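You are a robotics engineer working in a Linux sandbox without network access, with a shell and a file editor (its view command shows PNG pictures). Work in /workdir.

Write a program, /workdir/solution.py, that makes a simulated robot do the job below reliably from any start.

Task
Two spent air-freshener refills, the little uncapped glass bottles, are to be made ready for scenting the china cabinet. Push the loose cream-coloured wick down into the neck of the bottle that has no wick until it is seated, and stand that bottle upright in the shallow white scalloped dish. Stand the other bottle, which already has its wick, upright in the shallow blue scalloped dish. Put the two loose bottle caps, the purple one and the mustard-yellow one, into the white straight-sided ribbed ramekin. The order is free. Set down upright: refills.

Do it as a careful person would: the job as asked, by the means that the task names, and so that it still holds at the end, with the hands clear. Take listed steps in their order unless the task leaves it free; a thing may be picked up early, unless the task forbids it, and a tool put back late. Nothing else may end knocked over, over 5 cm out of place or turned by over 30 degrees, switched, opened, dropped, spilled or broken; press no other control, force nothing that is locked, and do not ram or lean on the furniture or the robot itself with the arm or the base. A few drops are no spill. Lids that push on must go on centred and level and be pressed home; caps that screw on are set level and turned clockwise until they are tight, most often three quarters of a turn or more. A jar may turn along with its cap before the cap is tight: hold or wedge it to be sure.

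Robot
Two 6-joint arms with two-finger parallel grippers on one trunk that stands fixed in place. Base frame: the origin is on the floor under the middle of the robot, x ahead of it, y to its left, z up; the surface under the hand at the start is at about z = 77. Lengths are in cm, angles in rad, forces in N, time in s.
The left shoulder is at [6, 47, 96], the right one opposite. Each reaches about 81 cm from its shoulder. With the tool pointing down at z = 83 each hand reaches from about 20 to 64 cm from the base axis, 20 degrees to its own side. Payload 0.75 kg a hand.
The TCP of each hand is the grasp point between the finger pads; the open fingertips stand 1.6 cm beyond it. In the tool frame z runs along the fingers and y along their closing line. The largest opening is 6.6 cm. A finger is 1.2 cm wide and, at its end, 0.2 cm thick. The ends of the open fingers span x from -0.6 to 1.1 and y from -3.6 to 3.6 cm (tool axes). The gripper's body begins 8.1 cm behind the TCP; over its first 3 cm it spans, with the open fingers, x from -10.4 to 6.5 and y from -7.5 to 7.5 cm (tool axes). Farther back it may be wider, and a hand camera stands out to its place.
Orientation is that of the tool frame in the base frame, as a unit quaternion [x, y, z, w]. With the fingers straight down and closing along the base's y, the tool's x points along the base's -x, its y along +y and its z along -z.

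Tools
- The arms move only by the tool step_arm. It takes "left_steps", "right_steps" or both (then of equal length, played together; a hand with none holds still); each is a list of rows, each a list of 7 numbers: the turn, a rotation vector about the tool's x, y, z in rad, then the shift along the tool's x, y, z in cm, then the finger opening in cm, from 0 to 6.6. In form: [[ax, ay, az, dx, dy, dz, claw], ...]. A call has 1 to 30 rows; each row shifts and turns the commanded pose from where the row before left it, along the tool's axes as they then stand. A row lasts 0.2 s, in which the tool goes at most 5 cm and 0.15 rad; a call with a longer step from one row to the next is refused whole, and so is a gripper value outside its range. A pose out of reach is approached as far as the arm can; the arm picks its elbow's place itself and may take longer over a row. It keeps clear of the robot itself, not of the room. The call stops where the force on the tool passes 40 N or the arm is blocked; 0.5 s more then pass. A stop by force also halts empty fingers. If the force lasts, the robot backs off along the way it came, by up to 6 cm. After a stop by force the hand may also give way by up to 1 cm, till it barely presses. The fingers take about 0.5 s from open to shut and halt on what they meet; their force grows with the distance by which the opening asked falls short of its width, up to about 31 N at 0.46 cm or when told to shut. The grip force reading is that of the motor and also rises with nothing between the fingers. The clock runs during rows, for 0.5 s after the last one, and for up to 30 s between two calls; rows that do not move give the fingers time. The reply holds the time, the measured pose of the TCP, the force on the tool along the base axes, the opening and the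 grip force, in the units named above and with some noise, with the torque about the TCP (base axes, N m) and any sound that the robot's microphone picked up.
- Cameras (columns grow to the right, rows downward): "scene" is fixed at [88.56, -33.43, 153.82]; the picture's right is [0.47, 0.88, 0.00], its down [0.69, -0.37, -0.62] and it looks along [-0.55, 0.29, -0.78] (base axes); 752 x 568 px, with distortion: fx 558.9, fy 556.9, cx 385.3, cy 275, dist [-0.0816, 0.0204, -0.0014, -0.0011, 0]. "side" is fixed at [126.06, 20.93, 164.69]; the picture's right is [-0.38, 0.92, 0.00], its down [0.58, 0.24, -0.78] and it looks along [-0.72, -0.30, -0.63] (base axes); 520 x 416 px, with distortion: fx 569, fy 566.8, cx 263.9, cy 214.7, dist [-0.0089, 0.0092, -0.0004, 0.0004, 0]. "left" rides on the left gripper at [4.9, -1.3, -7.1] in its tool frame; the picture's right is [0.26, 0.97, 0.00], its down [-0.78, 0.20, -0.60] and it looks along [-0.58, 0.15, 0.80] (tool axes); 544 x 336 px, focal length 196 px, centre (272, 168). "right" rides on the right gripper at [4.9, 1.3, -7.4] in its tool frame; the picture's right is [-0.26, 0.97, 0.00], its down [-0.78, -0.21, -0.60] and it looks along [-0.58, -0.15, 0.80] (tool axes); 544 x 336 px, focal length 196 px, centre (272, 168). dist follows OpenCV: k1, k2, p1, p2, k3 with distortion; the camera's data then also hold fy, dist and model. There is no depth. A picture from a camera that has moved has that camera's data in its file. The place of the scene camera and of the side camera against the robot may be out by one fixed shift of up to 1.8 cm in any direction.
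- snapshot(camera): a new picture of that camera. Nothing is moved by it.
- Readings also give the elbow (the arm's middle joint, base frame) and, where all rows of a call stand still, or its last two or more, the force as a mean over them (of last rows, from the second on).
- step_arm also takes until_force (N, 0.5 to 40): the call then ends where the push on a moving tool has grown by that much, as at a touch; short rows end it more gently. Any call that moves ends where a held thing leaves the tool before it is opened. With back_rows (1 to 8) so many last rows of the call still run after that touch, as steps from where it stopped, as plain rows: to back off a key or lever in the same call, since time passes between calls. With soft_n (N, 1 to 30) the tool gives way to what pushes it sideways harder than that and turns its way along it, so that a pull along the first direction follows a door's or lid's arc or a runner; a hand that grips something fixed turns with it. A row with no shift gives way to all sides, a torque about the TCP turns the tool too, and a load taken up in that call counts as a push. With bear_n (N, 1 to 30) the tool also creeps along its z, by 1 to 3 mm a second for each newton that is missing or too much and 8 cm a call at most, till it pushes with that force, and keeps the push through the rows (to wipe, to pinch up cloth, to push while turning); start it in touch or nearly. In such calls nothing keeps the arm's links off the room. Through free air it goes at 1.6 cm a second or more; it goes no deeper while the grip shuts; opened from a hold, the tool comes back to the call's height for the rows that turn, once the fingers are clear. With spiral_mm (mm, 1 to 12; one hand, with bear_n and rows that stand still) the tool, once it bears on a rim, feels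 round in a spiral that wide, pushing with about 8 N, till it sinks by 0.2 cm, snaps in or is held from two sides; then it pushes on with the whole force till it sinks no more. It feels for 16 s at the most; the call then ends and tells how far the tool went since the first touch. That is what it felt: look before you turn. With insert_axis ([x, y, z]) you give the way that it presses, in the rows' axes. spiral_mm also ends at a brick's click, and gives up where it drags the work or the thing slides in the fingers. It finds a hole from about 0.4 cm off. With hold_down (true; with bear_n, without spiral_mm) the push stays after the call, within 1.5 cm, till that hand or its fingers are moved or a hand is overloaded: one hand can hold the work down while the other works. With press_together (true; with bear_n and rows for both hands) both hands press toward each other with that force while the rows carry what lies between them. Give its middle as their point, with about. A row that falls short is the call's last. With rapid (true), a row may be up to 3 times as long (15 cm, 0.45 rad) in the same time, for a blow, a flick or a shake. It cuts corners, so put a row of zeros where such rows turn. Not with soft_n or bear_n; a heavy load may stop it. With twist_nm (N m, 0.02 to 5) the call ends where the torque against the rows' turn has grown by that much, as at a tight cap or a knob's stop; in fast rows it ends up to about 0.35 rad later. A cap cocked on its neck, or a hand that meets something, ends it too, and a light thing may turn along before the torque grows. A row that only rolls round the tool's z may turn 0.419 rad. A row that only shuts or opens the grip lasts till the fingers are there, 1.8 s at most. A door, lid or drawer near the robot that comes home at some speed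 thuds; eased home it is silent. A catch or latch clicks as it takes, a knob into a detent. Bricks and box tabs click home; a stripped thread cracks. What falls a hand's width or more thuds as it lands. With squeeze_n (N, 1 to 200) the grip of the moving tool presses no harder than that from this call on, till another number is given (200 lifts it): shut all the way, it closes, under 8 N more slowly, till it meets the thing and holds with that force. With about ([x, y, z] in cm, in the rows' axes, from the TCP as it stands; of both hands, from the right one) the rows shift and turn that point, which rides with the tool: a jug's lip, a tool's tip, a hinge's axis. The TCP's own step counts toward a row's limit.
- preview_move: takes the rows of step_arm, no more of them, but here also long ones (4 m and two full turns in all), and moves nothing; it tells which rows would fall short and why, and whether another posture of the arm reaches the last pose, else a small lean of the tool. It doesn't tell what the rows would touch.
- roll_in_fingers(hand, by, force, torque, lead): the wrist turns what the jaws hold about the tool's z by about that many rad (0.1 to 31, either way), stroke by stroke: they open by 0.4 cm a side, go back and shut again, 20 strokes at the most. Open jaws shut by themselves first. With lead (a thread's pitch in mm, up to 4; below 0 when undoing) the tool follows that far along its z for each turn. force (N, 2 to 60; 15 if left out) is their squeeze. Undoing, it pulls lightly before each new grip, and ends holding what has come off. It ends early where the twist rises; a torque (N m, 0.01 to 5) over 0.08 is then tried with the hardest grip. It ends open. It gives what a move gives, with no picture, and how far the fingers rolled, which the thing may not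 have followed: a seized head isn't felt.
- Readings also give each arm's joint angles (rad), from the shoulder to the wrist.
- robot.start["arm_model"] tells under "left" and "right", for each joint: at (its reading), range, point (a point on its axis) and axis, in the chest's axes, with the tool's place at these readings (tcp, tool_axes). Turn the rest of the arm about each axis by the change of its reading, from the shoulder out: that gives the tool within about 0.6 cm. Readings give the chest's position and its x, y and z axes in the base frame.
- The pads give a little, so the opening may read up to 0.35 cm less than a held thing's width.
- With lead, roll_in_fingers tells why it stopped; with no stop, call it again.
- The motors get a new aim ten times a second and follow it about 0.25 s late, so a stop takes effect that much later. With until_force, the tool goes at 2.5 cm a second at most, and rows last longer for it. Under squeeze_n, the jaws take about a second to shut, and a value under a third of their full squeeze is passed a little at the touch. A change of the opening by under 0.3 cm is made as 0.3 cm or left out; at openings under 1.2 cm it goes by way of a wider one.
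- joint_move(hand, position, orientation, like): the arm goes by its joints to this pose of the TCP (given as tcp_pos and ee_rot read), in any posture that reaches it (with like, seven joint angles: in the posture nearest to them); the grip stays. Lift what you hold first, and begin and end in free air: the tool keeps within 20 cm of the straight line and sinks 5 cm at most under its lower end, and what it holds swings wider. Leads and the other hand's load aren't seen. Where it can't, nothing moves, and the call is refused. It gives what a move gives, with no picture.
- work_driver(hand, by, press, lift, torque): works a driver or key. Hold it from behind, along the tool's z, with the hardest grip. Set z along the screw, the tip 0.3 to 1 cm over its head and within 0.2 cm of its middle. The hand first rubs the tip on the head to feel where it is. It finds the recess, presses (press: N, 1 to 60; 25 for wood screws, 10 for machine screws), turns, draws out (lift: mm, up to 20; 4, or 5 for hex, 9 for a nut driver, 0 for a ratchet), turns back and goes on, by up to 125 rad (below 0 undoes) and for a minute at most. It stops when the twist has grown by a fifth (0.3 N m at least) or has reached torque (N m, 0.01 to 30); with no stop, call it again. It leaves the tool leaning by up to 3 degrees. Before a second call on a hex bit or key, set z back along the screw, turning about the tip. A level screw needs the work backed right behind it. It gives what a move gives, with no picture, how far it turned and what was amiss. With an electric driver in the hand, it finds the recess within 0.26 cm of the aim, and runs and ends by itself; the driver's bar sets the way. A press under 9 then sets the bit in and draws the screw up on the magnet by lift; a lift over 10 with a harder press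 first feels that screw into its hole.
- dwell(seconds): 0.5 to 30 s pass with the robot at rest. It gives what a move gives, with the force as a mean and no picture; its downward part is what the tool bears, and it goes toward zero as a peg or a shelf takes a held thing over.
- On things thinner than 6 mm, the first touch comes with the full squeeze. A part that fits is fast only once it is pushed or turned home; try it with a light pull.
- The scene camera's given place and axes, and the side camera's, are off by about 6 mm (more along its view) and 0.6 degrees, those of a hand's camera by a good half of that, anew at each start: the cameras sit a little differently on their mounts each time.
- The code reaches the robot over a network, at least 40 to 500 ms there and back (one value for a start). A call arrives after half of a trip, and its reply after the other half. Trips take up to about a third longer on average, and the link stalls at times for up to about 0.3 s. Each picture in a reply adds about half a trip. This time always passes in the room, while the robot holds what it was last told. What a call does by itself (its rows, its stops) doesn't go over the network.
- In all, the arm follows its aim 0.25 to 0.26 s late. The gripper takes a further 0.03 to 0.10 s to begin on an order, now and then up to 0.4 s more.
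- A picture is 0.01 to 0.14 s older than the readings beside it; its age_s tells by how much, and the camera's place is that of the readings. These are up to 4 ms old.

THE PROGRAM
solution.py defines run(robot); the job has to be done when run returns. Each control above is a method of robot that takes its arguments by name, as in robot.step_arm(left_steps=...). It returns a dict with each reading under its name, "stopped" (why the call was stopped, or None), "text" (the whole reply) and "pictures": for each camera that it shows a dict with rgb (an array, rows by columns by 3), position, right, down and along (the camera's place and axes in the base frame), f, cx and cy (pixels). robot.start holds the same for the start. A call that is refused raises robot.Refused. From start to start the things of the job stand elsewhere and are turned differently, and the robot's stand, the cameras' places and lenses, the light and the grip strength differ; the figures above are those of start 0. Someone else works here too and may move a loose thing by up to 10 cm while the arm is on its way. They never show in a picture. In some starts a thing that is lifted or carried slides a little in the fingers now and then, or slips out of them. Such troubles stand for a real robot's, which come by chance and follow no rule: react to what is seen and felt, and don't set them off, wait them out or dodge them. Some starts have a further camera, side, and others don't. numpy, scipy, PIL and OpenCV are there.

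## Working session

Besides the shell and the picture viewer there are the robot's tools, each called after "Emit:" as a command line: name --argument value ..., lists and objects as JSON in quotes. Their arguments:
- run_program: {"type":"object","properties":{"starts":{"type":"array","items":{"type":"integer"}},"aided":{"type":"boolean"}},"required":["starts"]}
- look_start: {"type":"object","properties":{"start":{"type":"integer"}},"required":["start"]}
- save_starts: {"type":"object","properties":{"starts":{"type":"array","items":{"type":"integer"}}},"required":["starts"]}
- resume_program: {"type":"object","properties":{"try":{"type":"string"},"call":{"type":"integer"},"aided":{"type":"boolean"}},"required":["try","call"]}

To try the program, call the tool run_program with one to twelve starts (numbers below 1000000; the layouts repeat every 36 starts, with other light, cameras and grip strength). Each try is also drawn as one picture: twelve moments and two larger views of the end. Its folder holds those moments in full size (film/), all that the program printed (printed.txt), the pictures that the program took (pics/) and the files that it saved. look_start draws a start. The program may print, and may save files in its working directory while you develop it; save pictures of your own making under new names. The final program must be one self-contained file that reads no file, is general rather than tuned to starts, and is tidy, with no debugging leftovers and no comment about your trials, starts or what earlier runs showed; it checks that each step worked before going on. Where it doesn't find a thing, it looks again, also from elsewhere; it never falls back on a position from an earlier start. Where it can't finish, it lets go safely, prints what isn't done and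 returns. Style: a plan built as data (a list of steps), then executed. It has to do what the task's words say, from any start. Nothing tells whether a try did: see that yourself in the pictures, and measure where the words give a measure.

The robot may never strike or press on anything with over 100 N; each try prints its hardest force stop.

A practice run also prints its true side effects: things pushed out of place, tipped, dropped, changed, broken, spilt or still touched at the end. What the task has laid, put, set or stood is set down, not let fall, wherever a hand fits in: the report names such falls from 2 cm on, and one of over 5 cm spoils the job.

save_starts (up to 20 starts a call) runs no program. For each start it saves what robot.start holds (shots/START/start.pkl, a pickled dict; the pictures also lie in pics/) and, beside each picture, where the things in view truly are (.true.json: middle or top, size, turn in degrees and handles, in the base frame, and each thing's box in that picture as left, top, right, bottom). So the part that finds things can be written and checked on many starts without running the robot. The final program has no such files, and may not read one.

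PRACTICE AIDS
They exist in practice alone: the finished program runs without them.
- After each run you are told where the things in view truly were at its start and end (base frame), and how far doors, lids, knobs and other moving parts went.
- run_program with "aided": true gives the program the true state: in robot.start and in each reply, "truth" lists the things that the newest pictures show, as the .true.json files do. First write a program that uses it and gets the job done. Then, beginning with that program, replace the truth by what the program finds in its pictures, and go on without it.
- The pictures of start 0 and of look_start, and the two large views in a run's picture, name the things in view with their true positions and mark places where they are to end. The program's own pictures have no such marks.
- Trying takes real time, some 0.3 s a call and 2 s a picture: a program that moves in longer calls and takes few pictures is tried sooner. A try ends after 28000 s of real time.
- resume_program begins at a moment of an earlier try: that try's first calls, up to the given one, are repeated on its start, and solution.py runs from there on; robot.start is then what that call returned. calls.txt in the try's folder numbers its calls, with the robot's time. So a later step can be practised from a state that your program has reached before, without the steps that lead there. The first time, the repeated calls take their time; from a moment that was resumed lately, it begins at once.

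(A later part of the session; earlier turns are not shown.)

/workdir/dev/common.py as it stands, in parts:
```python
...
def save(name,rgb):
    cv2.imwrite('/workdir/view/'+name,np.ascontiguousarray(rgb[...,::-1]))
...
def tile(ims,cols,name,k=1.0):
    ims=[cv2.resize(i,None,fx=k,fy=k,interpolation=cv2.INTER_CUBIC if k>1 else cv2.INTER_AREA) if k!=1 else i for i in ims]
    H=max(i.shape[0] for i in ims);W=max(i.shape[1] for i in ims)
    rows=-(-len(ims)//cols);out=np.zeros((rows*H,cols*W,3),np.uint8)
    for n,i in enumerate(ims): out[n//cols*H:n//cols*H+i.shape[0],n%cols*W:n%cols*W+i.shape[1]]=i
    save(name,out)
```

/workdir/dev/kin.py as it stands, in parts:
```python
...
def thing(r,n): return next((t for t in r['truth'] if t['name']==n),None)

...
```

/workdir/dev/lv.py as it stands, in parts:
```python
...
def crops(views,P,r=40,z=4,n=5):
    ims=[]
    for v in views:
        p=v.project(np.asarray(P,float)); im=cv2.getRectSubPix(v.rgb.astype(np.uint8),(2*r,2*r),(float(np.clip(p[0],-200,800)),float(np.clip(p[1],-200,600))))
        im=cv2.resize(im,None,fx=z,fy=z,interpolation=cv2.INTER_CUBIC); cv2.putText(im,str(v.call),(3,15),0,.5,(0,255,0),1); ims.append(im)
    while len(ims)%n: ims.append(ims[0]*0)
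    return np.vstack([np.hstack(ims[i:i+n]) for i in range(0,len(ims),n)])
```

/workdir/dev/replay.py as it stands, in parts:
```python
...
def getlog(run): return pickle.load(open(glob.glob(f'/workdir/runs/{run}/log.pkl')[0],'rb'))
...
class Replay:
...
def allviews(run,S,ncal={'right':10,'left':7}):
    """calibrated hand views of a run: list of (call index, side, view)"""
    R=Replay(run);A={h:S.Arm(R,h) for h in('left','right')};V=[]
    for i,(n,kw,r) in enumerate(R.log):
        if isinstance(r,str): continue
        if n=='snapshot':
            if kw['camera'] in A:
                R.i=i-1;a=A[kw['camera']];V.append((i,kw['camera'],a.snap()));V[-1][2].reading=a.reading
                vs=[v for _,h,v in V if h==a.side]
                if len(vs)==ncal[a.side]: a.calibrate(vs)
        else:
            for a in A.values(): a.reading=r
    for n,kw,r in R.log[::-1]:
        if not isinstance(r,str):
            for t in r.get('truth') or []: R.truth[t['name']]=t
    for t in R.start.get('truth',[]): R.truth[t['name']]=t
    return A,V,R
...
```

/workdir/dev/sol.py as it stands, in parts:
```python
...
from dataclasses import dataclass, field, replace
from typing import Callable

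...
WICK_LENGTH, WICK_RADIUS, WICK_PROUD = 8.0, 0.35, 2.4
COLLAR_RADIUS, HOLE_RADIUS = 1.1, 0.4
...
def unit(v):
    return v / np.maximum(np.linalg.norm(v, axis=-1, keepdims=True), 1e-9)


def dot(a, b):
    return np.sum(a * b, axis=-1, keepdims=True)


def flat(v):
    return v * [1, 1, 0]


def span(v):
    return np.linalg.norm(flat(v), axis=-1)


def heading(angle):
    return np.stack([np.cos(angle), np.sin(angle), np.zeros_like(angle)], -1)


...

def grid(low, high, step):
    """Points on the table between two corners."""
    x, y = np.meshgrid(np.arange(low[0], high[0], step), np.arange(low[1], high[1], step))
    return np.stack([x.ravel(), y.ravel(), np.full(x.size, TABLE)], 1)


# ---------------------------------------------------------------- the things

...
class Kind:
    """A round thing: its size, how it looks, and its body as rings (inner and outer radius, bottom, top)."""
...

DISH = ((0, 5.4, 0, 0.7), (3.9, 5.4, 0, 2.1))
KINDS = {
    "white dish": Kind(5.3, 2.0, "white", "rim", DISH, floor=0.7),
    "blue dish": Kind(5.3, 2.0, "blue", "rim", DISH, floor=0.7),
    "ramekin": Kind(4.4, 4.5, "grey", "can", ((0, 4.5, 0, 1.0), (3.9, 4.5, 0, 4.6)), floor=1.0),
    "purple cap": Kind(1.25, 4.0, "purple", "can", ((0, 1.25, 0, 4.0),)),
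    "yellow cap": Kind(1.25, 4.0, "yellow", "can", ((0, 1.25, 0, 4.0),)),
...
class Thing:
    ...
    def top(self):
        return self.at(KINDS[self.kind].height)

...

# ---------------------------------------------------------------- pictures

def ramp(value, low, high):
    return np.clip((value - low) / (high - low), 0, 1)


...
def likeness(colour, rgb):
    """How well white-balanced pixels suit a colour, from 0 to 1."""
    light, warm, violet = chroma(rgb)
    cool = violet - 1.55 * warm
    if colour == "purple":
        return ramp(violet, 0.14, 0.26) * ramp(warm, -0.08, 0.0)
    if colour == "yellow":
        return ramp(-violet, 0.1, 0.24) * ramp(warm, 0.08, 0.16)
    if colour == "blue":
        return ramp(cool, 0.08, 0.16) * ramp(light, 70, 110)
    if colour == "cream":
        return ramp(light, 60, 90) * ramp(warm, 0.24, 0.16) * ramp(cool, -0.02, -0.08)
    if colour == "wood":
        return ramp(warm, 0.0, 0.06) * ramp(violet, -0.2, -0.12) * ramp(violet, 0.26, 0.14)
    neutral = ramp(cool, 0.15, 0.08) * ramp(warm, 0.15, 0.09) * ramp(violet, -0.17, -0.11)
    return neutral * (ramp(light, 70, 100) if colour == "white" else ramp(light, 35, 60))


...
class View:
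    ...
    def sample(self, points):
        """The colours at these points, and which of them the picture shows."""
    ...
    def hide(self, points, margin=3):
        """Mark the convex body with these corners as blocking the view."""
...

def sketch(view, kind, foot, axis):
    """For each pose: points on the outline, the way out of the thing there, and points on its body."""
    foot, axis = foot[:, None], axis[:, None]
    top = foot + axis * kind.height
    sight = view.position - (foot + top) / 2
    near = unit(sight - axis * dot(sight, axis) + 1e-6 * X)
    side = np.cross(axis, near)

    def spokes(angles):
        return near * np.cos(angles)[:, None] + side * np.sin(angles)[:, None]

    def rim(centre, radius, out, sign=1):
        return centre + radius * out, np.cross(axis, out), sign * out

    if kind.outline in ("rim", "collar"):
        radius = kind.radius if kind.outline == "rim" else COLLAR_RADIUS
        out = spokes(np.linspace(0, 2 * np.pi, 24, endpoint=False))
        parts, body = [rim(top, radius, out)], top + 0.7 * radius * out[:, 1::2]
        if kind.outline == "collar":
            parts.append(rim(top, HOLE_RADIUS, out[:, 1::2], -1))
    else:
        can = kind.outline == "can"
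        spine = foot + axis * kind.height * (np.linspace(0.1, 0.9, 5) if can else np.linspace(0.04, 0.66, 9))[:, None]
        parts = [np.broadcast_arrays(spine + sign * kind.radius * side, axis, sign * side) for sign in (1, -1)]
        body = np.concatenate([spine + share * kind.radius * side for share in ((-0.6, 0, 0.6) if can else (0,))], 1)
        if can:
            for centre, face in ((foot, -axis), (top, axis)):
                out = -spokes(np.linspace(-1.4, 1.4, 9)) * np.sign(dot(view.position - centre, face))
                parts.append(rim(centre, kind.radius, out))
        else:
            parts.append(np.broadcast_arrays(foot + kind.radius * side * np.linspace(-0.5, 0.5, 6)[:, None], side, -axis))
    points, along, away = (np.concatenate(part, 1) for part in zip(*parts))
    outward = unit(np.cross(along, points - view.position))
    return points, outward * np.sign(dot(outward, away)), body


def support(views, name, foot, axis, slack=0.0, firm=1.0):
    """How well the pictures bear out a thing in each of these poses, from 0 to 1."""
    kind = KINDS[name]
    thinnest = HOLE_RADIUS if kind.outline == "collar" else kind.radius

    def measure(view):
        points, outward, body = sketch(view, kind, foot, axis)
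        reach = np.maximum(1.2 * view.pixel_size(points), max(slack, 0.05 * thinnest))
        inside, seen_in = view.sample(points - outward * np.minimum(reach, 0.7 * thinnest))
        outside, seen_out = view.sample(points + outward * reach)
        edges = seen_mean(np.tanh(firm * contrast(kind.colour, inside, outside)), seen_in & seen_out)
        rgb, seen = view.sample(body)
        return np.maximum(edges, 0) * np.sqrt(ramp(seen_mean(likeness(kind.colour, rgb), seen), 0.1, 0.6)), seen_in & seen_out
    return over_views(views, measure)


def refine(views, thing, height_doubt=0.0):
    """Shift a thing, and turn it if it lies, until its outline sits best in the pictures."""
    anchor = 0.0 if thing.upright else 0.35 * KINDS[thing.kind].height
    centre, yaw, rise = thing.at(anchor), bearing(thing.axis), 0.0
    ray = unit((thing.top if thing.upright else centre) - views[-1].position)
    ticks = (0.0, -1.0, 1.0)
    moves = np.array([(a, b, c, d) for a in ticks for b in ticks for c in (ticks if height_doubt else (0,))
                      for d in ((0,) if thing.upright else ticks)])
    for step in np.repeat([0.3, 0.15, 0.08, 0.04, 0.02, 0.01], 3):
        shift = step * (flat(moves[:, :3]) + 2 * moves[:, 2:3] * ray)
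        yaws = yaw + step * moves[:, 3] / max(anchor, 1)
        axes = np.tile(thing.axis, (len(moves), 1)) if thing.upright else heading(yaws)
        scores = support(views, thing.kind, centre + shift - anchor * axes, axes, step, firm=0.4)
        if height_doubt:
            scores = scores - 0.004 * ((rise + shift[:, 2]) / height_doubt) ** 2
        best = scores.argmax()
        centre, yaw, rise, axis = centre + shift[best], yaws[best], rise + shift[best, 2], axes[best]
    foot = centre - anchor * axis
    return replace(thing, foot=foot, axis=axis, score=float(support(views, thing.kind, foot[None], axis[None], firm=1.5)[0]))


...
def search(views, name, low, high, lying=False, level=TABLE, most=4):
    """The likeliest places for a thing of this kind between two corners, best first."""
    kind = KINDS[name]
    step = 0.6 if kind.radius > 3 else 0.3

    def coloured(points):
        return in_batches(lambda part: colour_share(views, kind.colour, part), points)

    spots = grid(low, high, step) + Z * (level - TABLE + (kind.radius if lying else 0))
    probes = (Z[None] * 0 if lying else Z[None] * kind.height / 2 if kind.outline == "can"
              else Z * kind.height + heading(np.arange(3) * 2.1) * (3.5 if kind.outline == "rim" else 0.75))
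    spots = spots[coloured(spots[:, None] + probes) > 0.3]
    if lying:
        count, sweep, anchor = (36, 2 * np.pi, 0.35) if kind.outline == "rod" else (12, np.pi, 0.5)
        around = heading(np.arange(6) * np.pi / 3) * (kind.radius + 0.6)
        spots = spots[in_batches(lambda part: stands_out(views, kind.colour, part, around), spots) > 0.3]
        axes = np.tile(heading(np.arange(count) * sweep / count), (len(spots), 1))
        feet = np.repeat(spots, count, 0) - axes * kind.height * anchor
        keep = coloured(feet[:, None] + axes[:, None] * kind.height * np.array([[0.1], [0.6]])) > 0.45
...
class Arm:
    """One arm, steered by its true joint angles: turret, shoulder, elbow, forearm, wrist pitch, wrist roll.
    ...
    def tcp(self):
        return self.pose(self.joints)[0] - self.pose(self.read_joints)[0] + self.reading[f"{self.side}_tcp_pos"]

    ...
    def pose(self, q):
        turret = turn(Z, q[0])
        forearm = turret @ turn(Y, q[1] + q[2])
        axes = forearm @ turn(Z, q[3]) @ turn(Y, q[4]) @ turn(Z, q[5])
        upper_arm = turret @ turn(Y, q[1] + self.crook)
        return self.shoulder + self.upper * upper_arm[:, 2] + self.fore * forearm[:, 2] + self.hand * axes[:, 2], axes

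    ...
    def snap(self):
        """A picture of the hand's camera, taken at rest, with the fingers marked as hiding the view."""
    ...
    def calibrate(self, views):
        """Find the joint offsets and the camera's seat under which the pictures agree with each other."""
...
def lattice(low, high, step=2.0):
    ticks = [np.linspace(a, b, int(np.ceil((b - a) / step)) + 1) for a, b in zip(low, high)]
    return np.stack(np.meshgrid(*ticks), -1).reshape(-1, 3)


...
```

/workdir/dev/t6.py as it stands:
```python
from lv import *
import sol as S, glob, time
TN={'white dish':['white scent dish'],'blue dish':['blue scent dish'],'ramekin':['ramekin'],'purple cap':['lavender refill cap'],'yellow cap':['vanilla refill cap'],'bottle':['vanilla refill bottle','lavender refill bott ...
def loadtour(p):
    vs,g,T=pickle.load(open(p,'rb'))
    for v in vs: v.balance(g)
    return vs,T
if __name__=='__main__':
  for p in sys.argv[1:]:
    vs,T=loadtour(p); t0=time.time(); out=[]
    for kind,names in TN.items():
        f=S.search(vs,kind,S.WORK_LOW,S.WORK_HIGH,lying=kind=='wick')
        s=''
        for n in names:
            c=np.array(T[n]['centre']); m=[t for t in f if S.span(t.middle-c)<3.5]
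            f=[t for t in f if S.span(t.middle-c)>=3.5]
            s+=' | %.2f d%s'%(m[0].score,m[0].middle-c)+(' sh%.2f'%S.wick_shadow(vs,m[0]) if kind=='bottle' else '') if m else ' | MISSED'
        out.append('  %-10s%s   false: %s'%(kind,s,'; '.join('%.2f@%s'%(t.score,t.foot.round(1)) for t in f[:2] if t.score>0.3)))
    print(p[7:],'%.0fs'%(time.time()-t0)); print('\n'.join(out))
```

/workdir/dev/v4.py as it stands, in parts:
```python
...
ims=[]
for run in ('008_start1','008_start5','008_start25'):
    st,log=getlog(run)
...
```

View /workdir/view/w20.png

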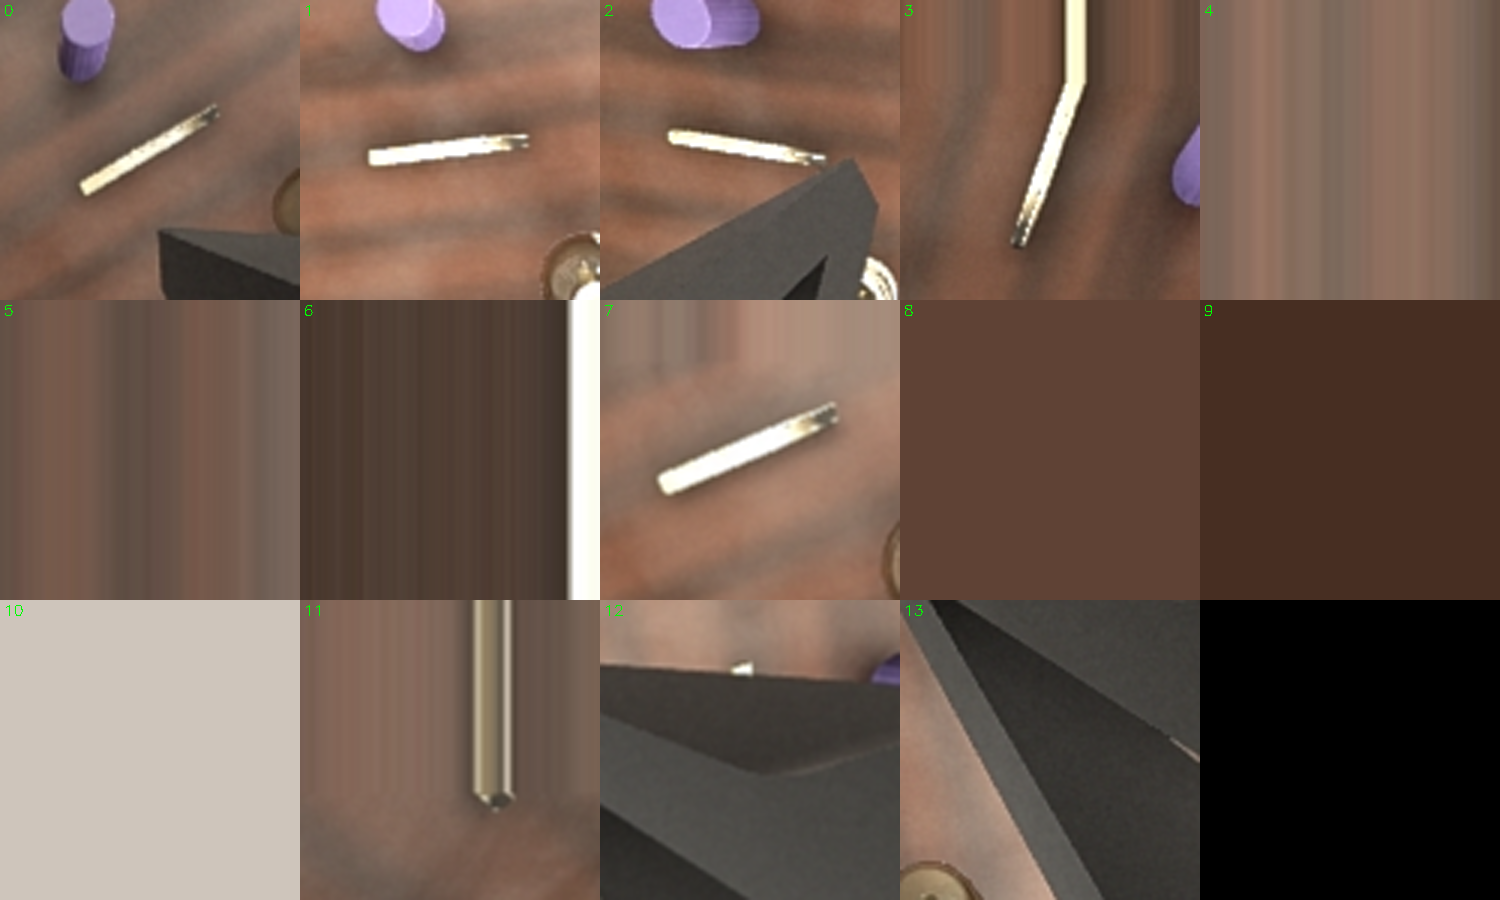

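```bash
cd /workdir/dev; cat > v7.py <<'E'
from replay import *
import cv2
ims=[]
for run,calls in (('008_start5',range(84,96)),('008_start25',range(88,100)),('008_start1',range(84,100))):
    st,log=getlog(run)
    for c in calls:
        if c<len(log) and log[c][0]=='snapshot' and log[c][1]['camera']=='right':
            im=log[c][2]['pictures']['right']['rgb']
            if not ims: full=im.copy()
            im=cv2.resize(np.ascontiguousarray(im[0:110,190:330]),None,fx=3,fy=3,interpolation=cv2.INTER_CUBIC); cv2.putText(im,run[4:]+' %d'%c,(3,15),0,.5,(0,255,0),1); ims.append(im)
print(len(ims))
tile(ims[:12],4,'c.png'); save('full.png',full)
E
python v7.py
```

```text
18
```

View /workdir/view/full.png

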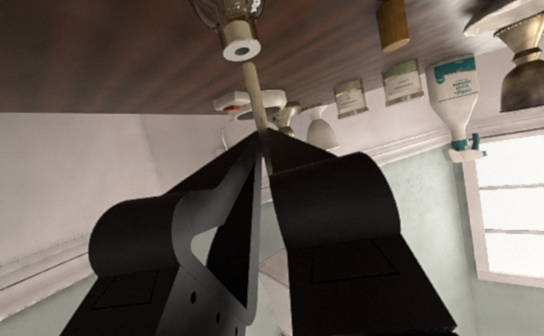

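View /workdir/view/c.png

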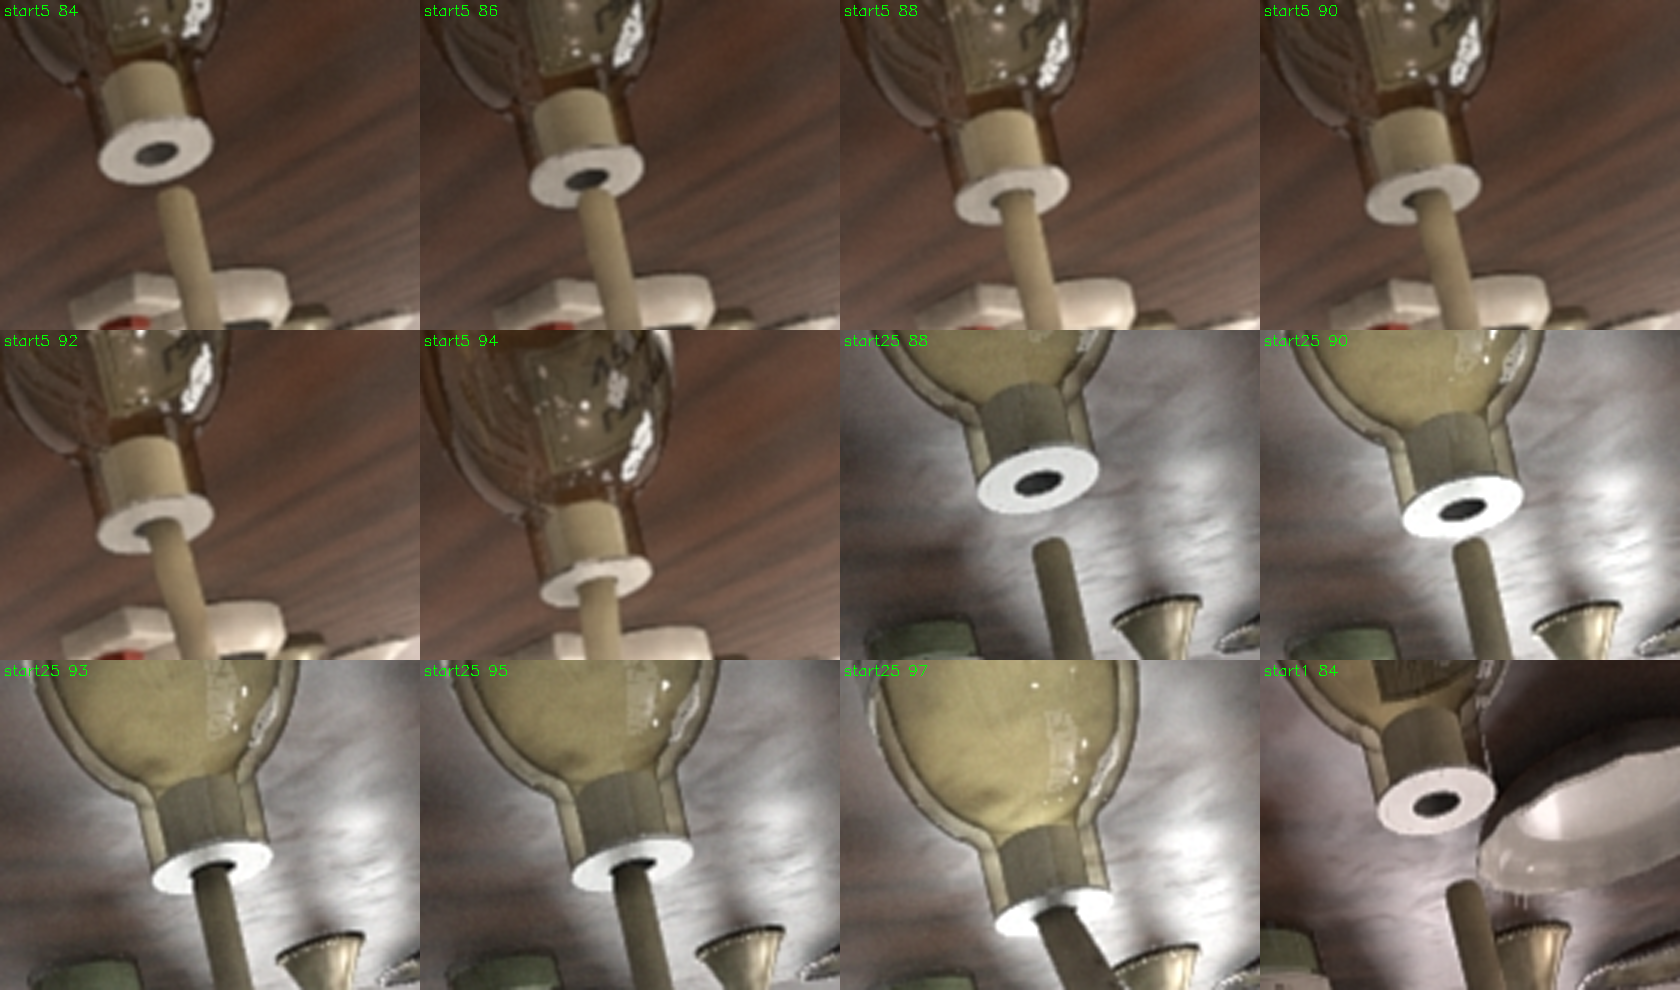

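```bash
cd /workdir/dev; cat > t7.py <<'E'
from t6 import *
from dataclasses import replace
K0=dict(S.KINDS)
for p in sys.argv[1:]:
    vs,T=loadtour(p)
    ref=[]
    for n in ('vanilla refill bottle','lavender refill bottle'):
        c=np.array(T[n]['centre']); f=S.search(vs,'bottle',c[:2]-3,c[:2]+3)
        if f: ref.append(f[0].foot[2]-77)
    out='%s ref %s'%(p[9:],np.round(ref,2))
    for kind in ('white dish','blue dish','ramekin'):
        c=np.array(T[TN[kind][0]]['centre']); S.KINDS[kind]=replace(K0[kind],outline='rim')
        f=S.search(vs,kind,c[:2]-3,c[:2]+3)
        if not f: continue
        res=[]
        for r in K0[kind].radius+np.arange(-.3,.21,.1):
            S.KINDS[kind]=replace(K0[kind],outline='rim',radius=r); t=S.refine(vs,f[0],1.0); res.append((t.score,r,t.top[2]-77))
        b=max(res); out+=' | %s sc %.2f r %.2f top %.2f'%(kind,*b)
    print(out)
E
(python t7.py /tmp/w/t_010_start{2,5,9,14,20,33}_r.pkl > /tmp/w/a.txt 2>&1 &  python t7.py /tmp/w/t_010_start{2,5,9,14,20,33}_l.pkl > /tmp/w/b.txt 2>&1; wait); cat /tmp/w/a.txt /tmp/w/b.txt; python - <<'E'
import sys; sys.path.insert(0,'/workdir/dev')
from t6 import *
vs,T=loadtour('/tmp/w/t_010_start5_r.pkl')
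for n,t in T.items(): print(n,t['centre'],t['size'],t.get('foot_top_z'))
E
```

```text
010_start2_r.pkl ref [0.1  0.34] | white dish sc 0.90 r 5.50 top 2.31 | blue dish sc 0.97 r 5.50 top 2.21 | ramekin sc 0.78 r 4.60 top 4.94
010_start5_r.pkl ref [0.12 0.06] | white dish sc 0.82 r 5.50 top 2.11 | blue dish sc 0.97 r 5.50 top 2.10 | ramekin sc 0.93 r 4.60 top 4.61
010_start9_r.pkl ref [0.1  0.21] | white dish sc 0.70 r 5.50 top 2.20 | blue dish sc 0.99 r 5.50 top 2.22 | ramekin sc 0.75 r 4.60 top 4.91
010_start14_r.pkl ref [0.41 0.36] | white dish sc 0.87 r 5.50 top 2.45 | blue dish sc 1.00 r 5.50 top 2.09 | ramekin sc 0.79 r 4.60 top 5.13
010_start20_r.pkl ref [-0.2  -0.12] | white dish sc 0.93 r 5.40 top 1.73 | blue dish sc 0.94 r 5.50 top 1.84 | ramekin sc 0.78 r 4.60 top 4.31
010_start33_r.pkl ref [0.34 0.27] | white dish sc 0.82 r 5.40 top 2.47 | blue dish sc 1.00 r 5.50 top 2.16 | ramekin sc 0.80 r 4.60 top 4.79
010_start2_l.pkl ref [0.4 0. ] | white dish sc 0.99 r 5.50 top 1.72 | blue dish sc 1.00 r 5.50 top 1.83 | ramekin sc 0.88 r 4.60 top 4.50
010_start5_l.pkl ref [-0.02  0.08] | white dish sc 0.97 r 5.50 top 2.40 | blue dish sc 1.00 r 5.50 top 1.94 | ramekin sc 0.89 r 4.60 top 4.66
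010_start9_l.pkl ref [0.04 0.14] | white dish sc 0.92 r 5.40 top 2.20 | blue dish sc 1.00 r 5.50 top 2.08 | ramekin sc 0.78 r 4.60 top 4.72
010_start14_l.pkl ref [0.05 0.42] | white dish sc 0.99 r 5.50 top 2.53 | blue dish sc 1.00 r 5.50 top 2.26 | ramekin sc 0.84 r 4.60 top 5.00
010_start20_l.pkl ref [0.28 0.31] | white dish sc 1.00 r 5.50 top 2.40 | blue dish sc 1.00 r 5.50 top 2.12 | ramekin sc 0.83 r 4.60 top 4.98
010_start33_l.pkl ref [0.19] | white dish sc 1.00 r 5.50 top 2.30 | blue dish sc 1.00 r 5.50 top 2.10 | ramekin sc 0.91 r 4.60 top 4.84
vanilla refill bottle [31.6, -38.6, 80.0] [4.2, 4.1, 6.1] [77.0, 83.1]
white scent dish [63.5, -18.0, 78.0] [10.8, 10.8, 2.1] [77.0, 79.1]
lavender refill bottle [41.0, -14.0, 80.0] [4.2, 4.1, 6.1] [77.0, 83.1]
blue scent dish [29.6, 12.4, 78.0] [10.8, 10.8, 2.1] [77.0, 79.1]
lavender refill cap [22.8, -18.1, 79.0] [2.5, 2.5, 4.0] [77.0, 81.0]
ramekin [40.6, -1.4, 79.3] [9.0, 8.8, 4.6] [77.0, 81.6]
vanilla refill cap [49.3, -31.7, 79.0] [2.5, 2.5, 4.0] [77.0, 81.0]
serving spoon [51.0, 37.0, 78.1] [26.8, 5.7, 2.1] [77.0, 79.2]Traceback (most recent call last):
  File "<stdin>", line 4, in <module>
KeyError: 'size'
```

```bash
cd /workdir/dev; sed -i 's/np.arange(-.3,.21,.1)/np.arange(0,.51,.1)/' t7.py; (python t7.py /tmp/w/t_010_start{2,5,9,14,20,33}_r.pkl > /tmp/w/a.txt 2>&1 &  python t7.py /tmp/w/t_010_start{2,5,9,14,20,33}_l.pkl > /tmp/w/b.txt 2>&1; wait); cat /tmp/w/a.txt /tmp/w/b.txt; cat > v8.py <<'E'
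from t6 import *
vs,T=loadtour('/tmp/w/t_010_start9_r.pkl')
for i,v in enumerate(vs): v.call=i
out=[]
for kind in ('ramekin','white dish'):
    c=np.array(T[TN[kind][0]]['centre']); f=S.search(vs,kind,c[:2]-3,c[:2]+3)[0]
    ok=[v for v in vs if v.sample(f.top[None])[1][0]][:5]
    out.append(crops(ok,f.top,r=70,z=2,n=5))
save('c.png',np.vstack(out))
E
python v8.py
```

```text
010_start2_r.pkl ref [0.1  0.34] | white dish sc 0.90 r 5.50 top 2.31 | blue dish sc 1.00 r 5.60 top 1.96 | ramekin sc 0.79 r 4.70 top 4.88
010_start5_r.pkl ref [0.12 0.06] | white dish sc 0.82 r 5.50 top 2.11 | blue dish sc 0.97 r 5.50 top 2.10 | ramekin sc 0.93 r 4.60 top 4.61
010_start9_r.pkl ref [0.1  0.21] | white dish sc 0.70 r 5.50 top 2.20 | blue dish sc 0.99 r 5.70 top 1.96 | ramekin sc 0.76 r 4.70 top 4.87
010_start14_r.pkl ref [0.41 0.36] | white dish sc 0.87 r 5.50 top 2.45 | blue dish sc 1.00 r 5.60 top 1.95 | ramekin sc 0.80 r 4.70 top 5.02
010_start20_r.pkl ref [-0.2  -0.12] | white dish sc 0.93 r 5.40 top 1.73 | blue dish sc 0.94 r 5.50 top 1.84 | ramekin sc 0.78 r 4.60 top 4.31
010_start33_r.pkl ref [0.34 0.27] | white dish sc 0.82 r 5.40 top 2.47 | blue dish sc 1.00 r 5.50 top 2.16 | ramekin sc 0.81 r 4.70 top 4.75
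010_start2_l.pkl ref [0.4 0. ] | white dish sc 0.99 r 5.60 top 1.68 | blue dish sc 1.00 r 5.50 top 1.83 | ramekin sc 0.88 r 4.60 top 4.50
010_start5_l.pkl ref [-0.02  0.08] | white dish sc 0.97 r 5.50 top 2.40 | blue dish sc 1.00 r 5.50 top 1.94 | ramekin sc 0.89 r 4.60 top 4.66
010_start9_l.pkl ref [0.04 0.14] | white dish sc 0.92 r 5.40 top 2.20 | blue dish sc 1.00 r 5.50 top 2.08 | ramekin sc 0.81 r 4.80 top 4.52
010_start14_l.pkl ref [0.05 0.42] | white dish sc 0.99 r 5.50 top 2.53 | blue dish sc 1.00 r 5.50 top 2.26 | ramekin sc 0.85 r 4.70 top 4.95
010_start20_l.pkl ref [0.28 0.31] | white dish sc 1.00 r 5.70 top 2.15 | blue dish sc 1.00 r 5.50 top 2.12 | ramekin sc 0.84 r 4.70 top 4.90
010_start33_l.pkl ref [0.19] | white dish sc 1.00 r 5.60 top 2.18 | blue dish sc 1.00 r 5.50 top 2.10 | ramekin sc 0.91 r 4.60 top 4.84
```

View /workdir/view/c.png

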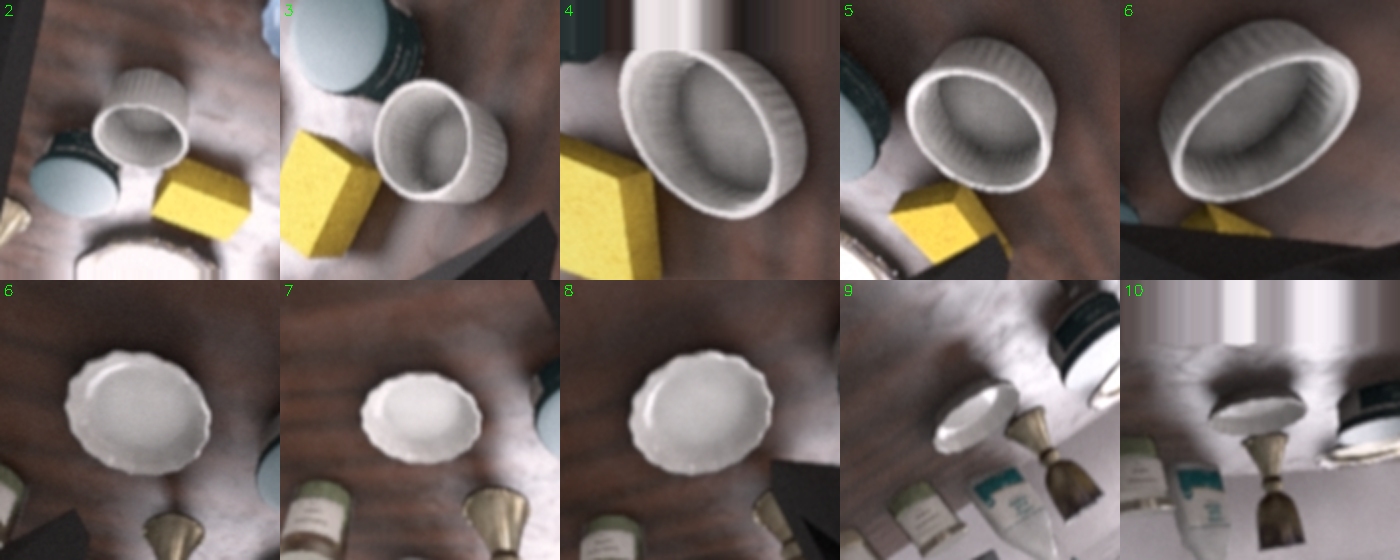

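```bash
cd /workdir/dev; python - <<'E'
s=open('p1_vision.py').read()
s=s.replace('''DISH = ((0, 5.4, 0, 0.7), (3.9, 5.4, 0, 2.1))
KINDS = {
    "white dish": Kind(5.3, 2.0, "white", "rim", DISH, floor=0.7),
    "blue dish": Kind(5.3, 2.0, "blue", "rim", DISH, floor=0.7),
    "ramekin": Kind(4.4, 4.5, "grey", "can", ((0, 4.5, 0, 1.0), (3.9, 4.5, 0, 4.6)), floor=1.0),''','''DISH = ((0, 5.4, 0, 0.4), (3.9, 5.4, 0, 2.1))
KINDS = {
    "white dish": Kind(5.5, 2.0, "white", "rim", DISH, floor=0.4),
    "blue dish": Kind(5.5, 2.0, "blue", "rim", DISH, floor=0.4),
    "ramekin": Kind(4.6, 4.65, "grey", "rim", ((0, 4.5, 0, 1.0), (3.9, 4.5, 0, 4.6)), floor=1.0),''')
s=s.replace('''        return ramp(cool, 0.08, 0.16) * ramp(light, 70, 110)''','''        return ramp(cool, 0.08, 0.16) * ramp(light, 70, 110) * ramp(cool + warm, 0.0, 0.04)''')
s=s.replace('''        return ramp(light, 60, 90) * ramp(warm, 0.24, 0.16) * ramp(cool, -0.02, -0.08)''','''        return ramp(light, 60, 90) * ramp(warm, 0.24, 0.16) * np.maximum(ramp(cool, -0.02, -0.08), ramp(light, 200, 230))''')
s=s.replace("(3.5 if kind.outline == \"rim\" else 0.75)","(0.65 * kind.radius if kind.outline == \"rim\" else 0.75)")
open('p1_vision.py','w').write(s)
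E
cat p1_vision.py p2_arm.py p3_plan.py p4_job.py > sol.py
(python t6.py /tmp/w/t_010_start{2,5,9,14,20,33}_r.pkl > /tmp/w/a.txt 2>&1 &  python t6.py /tmp/w/t_010_start{2,5,9,14,20,33}_l.pkl > /tmp/w/b.txt 2>&1; wait); cat /tmp/w/a.txt /tmp/w/b.txt | grep -v "cap\|bottle"
```

```text
t_010_start2_r.pkl 16s
  white dish | 0.89 d[ 0.9  -0.91  0.23]   false: 0.53@[85.2  6.  77.7]
  blue dish  | 0.97 d[ 1.13 -0.63  0.17]   false: 0.38@[71.9 -4.3 78.4]
  ramekin    | 0.78 d[ 1.31 -0.94  0.29]   false: 0.46@[82.5  6.2 76. ]; 0.31@[ 56.5 -13.5  76.3]
  wick       | 1.00 d[ 0.73 -0.79  0.38]   false: 0.54@[ 64.7 -52.4  77.8]
t_010_start5_r.pkl 17s
  white dish | 0.82 d[0.15 1.28 0.09]   false: 0.57@[ 60.8 -55.3  75.9]; 0.50@[81.5  7.6 77. ]
  blue dish  | 0.97 d[-0.31  0.55  0.08]   false: 0.40@[65.6 -1.8 78.4]
  ramekin    | 0.93 d[-0.15  0.86 -0.01]   false: 0.52@[ 83.7 -41.8  77.5]; 0.43@[ 85.1 -31.6  77.3]
  wick       | 0.99 d[0.24 0.54 0.28]   false: 0.59@[ 20.6 -40.8  77.2]; 0.48@[ 60.6 -50.2  77.7]
t_010_start9_r.pkl 14s
  white dish | 0.70 d[ 0.89 -1.81  0.15]   false: 0.49@[85.2  5.8 77.5]; 0.44@[55.7 27.6 77.1]
  blue dish  | 0.99 d[ 1.93 -1.1   0.17]   false: 
  ramekin    | 0.75 d[ 1.61 -1.49  0.27]   false: 0.37@[ 69.3 -20.4  78. ]; 0.34@[81.9  3.7 77. ]
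  wick       | 0.99 d[ 1.1  -1.13  0.37]   false: 0.79@[ 40.1 -19.5  77.6]; 0.49@[ 25.6 -41.1  77.2]
t_010_start14_r.pkl 19s
  white dish | 0.87 d[-0.91  0.5   0.4 ]   false: 0.54@[86.7 15.8 77.1]; 0.52@[85.4  6.7 77.6]
  blue dish  | 1.00 d[-1.01  0.36  0.07]   false: 0.32@[85.4  8.  77.4]; 0.32@[72.   0.5 77. ]
  ramekin    | 0.79 d[-0.97  0.52  0.48]   false: 0.44@[78.2  9.1 77.2]; 0.36@[ 22.9 -44.4  76.9]
  wick       | 1.00 d[-0.91  0.19  0.47]   false: 0.56@[ 17.2 -41.3  77.1]; 0.49@[ 24.  -41.3  77.2]
t_010_start20_r.pkl 23s
  white dish | 0.92 d[-0.24  1.   -0.32]   false: 0.51@[ 59.9 -55.7  75.5]; 0.50@[81.   7.4 76.6]
  blue dish  | 0.94 d[-0.59  0.58 -0.14]   false: 0.48@[64.7 -2.  78.1]
  ramekin    | 0.78 d[-0.54  0.96 -0.3 ]   false: 0.47@[ 83.4 -42.1  76.9]; 0.34@[ 84.6 -32.1  76.8]
  wick       | 0.99 d[-0.16  0.5  -0.  ]   false: 0.56@[ 60.1 -50.4  77.3]; 0.55@[46.9  4.3 77.3]
t_010_start33_r.pkl 17s
  white dish | 0.82 d[ 0.38 -0.26  0.3 ]   false: 0.49@[84.8 11.5 77.4]; 0.38@[54.9 14.8 76.7]
  blue dish  | 1.00 d[ 0.51 -0.24  0.14]   false: 
  ramekin    | 0.80 d[ 0.57 -0.11  0.16]   false: 0.34@[52.  25.3 76.8]; 0.33@[ 24.1 -44.3  76.9]
  wick       | 0.99 d[ 0.41 -0.33  0.4 ]   false: 0.55@[ 18.3 -41.1  77.1]
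t_010_start2_l.pkl 18s
  white dish | 0.99 d[ 0.46  1.27 -0.26]   false: 0.56@[ 64.7 -49.7  77.6]; 0.44@[83.7 10.2 77.2]
  blue dish  | 1.00 d[ 0.25  1.03 -0.16]   false: 
  ramekin    | 0.88 d[ 0.14  1.42 -0.12]   false: 0.39@[55.4 -7.  77.7]; 0.36@[ 63.4 -44.5  77. ]
  wick       | 1.00 d[0.65 0.95 0.31]   false: 0.73@[ 44.  -41.   77.9]; 0.69@[ 71.2 -52.   77.5]
t_010_start5_l.pkl 16s
  white dish | 0.97 d[-0.57  0.42  0.36]   false: 0.44@[80.   7.4 77.1]; 0.40@[40.4 -2.3 77.2]
  blue dish  | 1.00 d[-0.35 -0.05 -0.06]   false: 
  ramekin    | 0.89 d[-0.39 -0.01  0.14]   false: 0.41@[ 60.3 -46.1  77.4]; 0.37@[ 60.9 -15.5  76.6]
  wick       | 0.99 d[-0.4  -0.58  0.05]   false: 0.80@[80.4 -8.3 77.7]
t_010_start9_l.pkl 15s
  white dish | 0.91 d[-1.25 -0.38  0.12]   false: 0.49@[84.8 12.6 76.7]; 0.38@[57.4 -1.  78. ]
  blue dish  | 1.00 d[-0.73 -0.26  0.08]   false: 0.33@[71.1 -5.5 77.4]
  ramekin    | 0.78 d[-0.76 -0.46  0.09]   false: 0.46@[ 66.9 -16.5  77.1]; 0.44@[ 62.1 -47.8  76.6]
  wick       | 1.00 d[-1.02 -0.62  0.18]   false: 0.58@[ 43.7 -12.6  77.7]; 0.50@[ 46.7 -17.3  77.3]
t_010_start14_l.pkl 18s
  white dish | 0.99 d[0.75 1.44 0.48]   false: 0.50@[ 66.2 -53.4  77. ]; 0.47@[85.3 14.6 77. ]
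  blue dish  | 1.00 d[0.66 0.75 0.23]   false: 
  ramekin    | 0.85 d[0.57 1.27 0.36]   false: 0.66@[ 65.2 -48.1  76.4]; 0.47@[ 61.2 -14.3  77.2]
  wick       | 0.83 d[0.95 0.74 0.61]   false: 0.60@[ 46.  -10.9  78.2]; 0.58@[ 18.9 -27.6  77.5]
t_010_start20_l.pkl 19s
  white dish | 1.00 d[0.83 0.52 0.37]   false: 0.47@[81.6  7.5 77.1]; 0.46@[53.3  5.3 77.4]
  blue dish  | 1.00 d[0.84 0.29 0.11]   false: 
  ramekin    | 0.83 d[0.8  0.37 0.32]   false: 0.58@[ 59.7 -47.8  76.5]; 0.42@[ 57.3 -13.9  77. ]
  wick       | 0.99 d[ 0.96 -0.13  0.46]   false: 0.68@[ 40.7 -11.7  78.1]; 0.50@[48.3  6.9 77.6]
t_010_start33_l.pkl 17s
  white dish | 1.00 d[-0.66 -0.45  0.29]   false: 0.48@[85.1 12.5 77. ]; 0.31@[ 63.3 -54.   77. ]
  blue dish  | 1.00 d[-0.18 -0.43  0.08]   false: 0.34@[71.9 -5.5 77.4]
  ramekin    | 0.91 d[-0.07 -0.51  0.21]   false: 0.58@[ 58.6 -16.3  76.9]; 0.35@[80.9  9.7 76.4]
  wick       | 1.00 d[-0.46 -0.6  -0.02]   false: 0.81@[ 38.9 -20.   77.5]; 0.61@[ 44.4 -12.8  77.7]
```

```bash
cd /workdir/dev; python - <<'E'
s=open('p1_vision.py').read()
a=s.index('def sketch('); b=s.index('def support(')
s=s[:a]+'''def sketch(view, kind, foot, axis):
    """For each pose: points on the outline, the way out of the thing there, and points on its body."""
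    foot, axis = foot[:, None], axis[:, None]
    top = foot + axis * kind.height
    sight = view.position - foot - axis * dot(view.position - foot, axis) + 1e-6 * X
    near = unit(sight)
    side = np.cross(axis, near)

    def spokes(angles):
        return near * np.cos(angles) + side * np.sin(angles)

    def rim(centre, radius, out, sign=1):
        return centre + radius * out, np.cross(axis, out), sign * out

    if kind.outline in ("rim", "collar"):
        radius = kind.radius if kind.outline == "rim" else COLLAR_RADIUS
        out = spokes(ticks(0, 2 * np.pi, 25)[1:])
        parts, body = [rim(top, radius, out)], top + 0.7 * radius * out[:, ::2]
        if kind.outline == "collar":
            parts.append(rim(top, HOLE_RADIUS, out[:, ::2], -1))
    else:
        can = kind.outline == "can"
        graze = np.arccos(np.minimum(kind.radius / dot(sight, near), 1))
        spine = foot + axis * kind.height * (ticks(0.1, 0.9, 5) if can else ticks(0.04, 0.66, 9))
        parts = [np.broadcast_arrays(spine + kind.radius * out, axis, out) for out in (spokes(graze), spokes(-graze))]
        body = np.concatenate([spine + share * kind.radius * side for share in ((-0.6, 0, 0.6) if can else (0,))], 1)
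        if can:
            for centre, face in ((foot, -axis), (top, axis)):
                middle = np.pi * (dot(view.position - centre, face) > 0)
                parts.append(rim(centre, kind.radius, spokes(middle + abs(middle - graze) * ticks(-0.9, 0.9, 9))))
        else:
            parts.append(np.broadcast_arrays(foot + kind.radius * side * ticks(-0.5, 0.5, 6), side, -axis))
    points, along, away = (np.concatenate(part, 1) for part in zip(*parts))
    outward = unit(np.cross(along, points - view.position))
    return points, outward * np.sign(dot(outward, away)), body


'''+s[b:]
s=s.replace('''def grid(low, high, step):''','''def ticks(first, last, count):
    return np.linspace(first, last, count)[:, None]


def grid(low, high, step):''')
s=s.replace('''    ticks = (0.0, -1.0, 1.0)
    moves = np.array([(a, b, c, d) for a in ticks for b in ticks for c in (ticks if height_doubt else (0,))
                      for d in ((0,) if thing.upright else ticks)])''','''    ways = (0.0, -1.0, 1.0)
    moves = np.array(list(product(ways, ways, ways if height_doubt else (0,), (0,) if thing.upright else ways)))''')
s=s.replace("from typing import Callable","from itertools import product\nfrom typing import Callable")
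s+='''

def tip_on_collar(view, bottle):
    """Where the tip of the upright wick meets the collar, from the middle of the hole."""
    spots = disc(0.95, 0.04)
    rgb = np.sqrt(view.sample(bottle.top + spots)[0])
    eye = flat(view.position - bottle.top)
    rays, blur = spots - eye, 0.08
    hole = ramp(span(spots), HOLE_RADIUS + blur, HOLE_RADIUS - blur)

    def misfit(tip):
        nearest = eye + rays * np.minimum(dot(tip - eye, rays) / dot(rays, rays), 1)
        wick = ramp(span(nearest - tip), WICK_RADIUS + blur, WICK_RADIUS - blur)
        parts = np.stack([wick, (1 - wick) * (1 - 0.55 * hole)], 1)
        return np.sum((parts @ np.linalg.lstsq(parts, rgb, rcond=None)[0] - rgb) ** 2)

    tip = min(disc(1.25, 0.1), key=misfit)
    return min(tip + disc(0.12, 0.015), key=misfit)
'''
s=s.replace('''# ---------------------------------------------------------------- the things''','''def disc(radius, step):
    """Level offsets that fill a circle."""
    offsets = flat(grid((-radius, -radius), (radius, radius), step))
    return offsets[span(offsets) < radius]


# ---------------------------------------------------------------- the things''')
open('p1_vision.py','w').write(s)
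E
sed -i 's/    ticks = \[np.linspace(a, b, int(np.ceil((b - a) \/ step)) + 1) for a, b in zip(low, high)\]/    edges = [np.linspace(a, b, int(np.ceil((b - a) \/ step)) + 1) for a, b in zip(low, high)]/; s/np.meshgrid(\*ticks)/np.meshgrid(*edges)/' p3_plan.py
cat p1_vision.py p2_arm.py p3_plan.py p4_job.py > sol.py
cat > t8.py <<'E'
from replay import *
import sol as S, cv2, pickle, os
from dataclasses import replace
S.Arm.rest=lambda s,seconds=0:None
def views8(run):
    R=Replay(run);a=S.Arm(R,'right');V={}
    for i,(n,kw,r) in enumerate(R.log):
        if isinstance(r,str): continue
        if n=='snapshot':
            if kw['camera']=='right':
                R.i=i;V[i]=a.snap();V[i].hand=a.pose(a.joints)
                if len(V)==10: a.calibrate(list(V.values()))
        else: a.reading=r
    return V
def rect(v,b,tip=None,k=110):
    g=np.arange(-1.5,1.5,1/k); away=S.unit(S.flat(b.top-v.position)); side=np.cross(S.Z,away)
    P=b.top+g[::-1,None,None]*away-g[None,:,None]*side
    im=np.ascontiguousarray(np.clip(v.sample(P)[0],0,255).astype(np.uint8))
    def c(p,r,col): cv2.circle(im,(int((1.5-p@side)*k*8),int((1.5-p@away)*k*8)),int(r*k*8),col,1,cv2.LINE_AA,3)
    c(0*S.Z,1.1,(255,0,0)); c(0*S.Z,.4,(255,0,0))
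    if tip is not None: c(tip,.35,(0,255,0)); cv2.putText(im,'%.2f %.2f'%(tip@away,tip@side),(3,15),0,.5,(0,255,0),1)
    return im
if __name__=='__main__':
  ims=[]
  for run,h,cs in (('008_start5',84,(86,88,90,92,94)),('008_start25',88,(90,93,95,97))):
    V=views8(run); v=V[h]; tcp,ax=v.hand
    b=S.search([v],'bottle',tcp[:2]-3,tcp[:2]+3)[0]; print(b)
    ims.append(rect(v,b))
    for c in cs:
        v=V[c]; tcp,ax=v.hand
        up=-(ax[:,0]*np.sin(S.WICK_TILT)+ax[:,2]*np.cos(S.WICK_TILT))
        ring=.4*S.heading(np.arange(8)*np.pi/4)
        v.hide(np.vstack([tcp+ring,tcp-up*5.1+ring]),2)
        bb=S.refine([v],b,0.3); tip=S.tip_on_collar(v,bb); print(c,bb.foot,bb.score,tip)
        ims.append(rect(v,bb,tip))
  tile(ims,6,'c.png',0.8)
E
python t8.py
```

```text
Thing(kind='bottle', foot=array([ 32.48, -38.35,  76.76]), axis=array([0., 0., 1.]), score=0.9757646984524198, proud=0.0)
86 [ 32.52 -38.35  76.78] 0.8553814358181424 [ 0.54 -0.4   0.  ]
88 [ 32.4  -38.29  76.83] 0.8664769490559897 [-0.08  0.07  0.  ]
90 [ 32.45 -38.35  76.8 ] 0.949296885066562 [-0.03  0.11  0.  ]
92 [ 32.6  -38.43  76.75] 0.9446582937682113 [-0.02  0.12  0.  ]
94 [ 32.59 -38.37  76.81] 0.8614331280743636 [-0.12  0.02  0.  ]
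Thing(kind='bottle', foot=array([ 50.48, -38.55,  76.3 ]), axis=array([0., 0., 1.]), score=0.9367069668240018, proud=0.0)
90 [ 50.58 -38.52  76.29] 0.8400417411768876 [-0.54 -1.11  0.  ]
93 [ 50.65 -38.49  76.4 ] 0.731352742513021 [0.47 0.14 0.  ]
95 [ 50.68 -38.5   76.43] 0.7397365428783276 [0.52 0.15 0.  ]
97 [ 50.37 -38.61  76.53] 0.6784933849617285 [-0.5  -0.22  0.  ]
```

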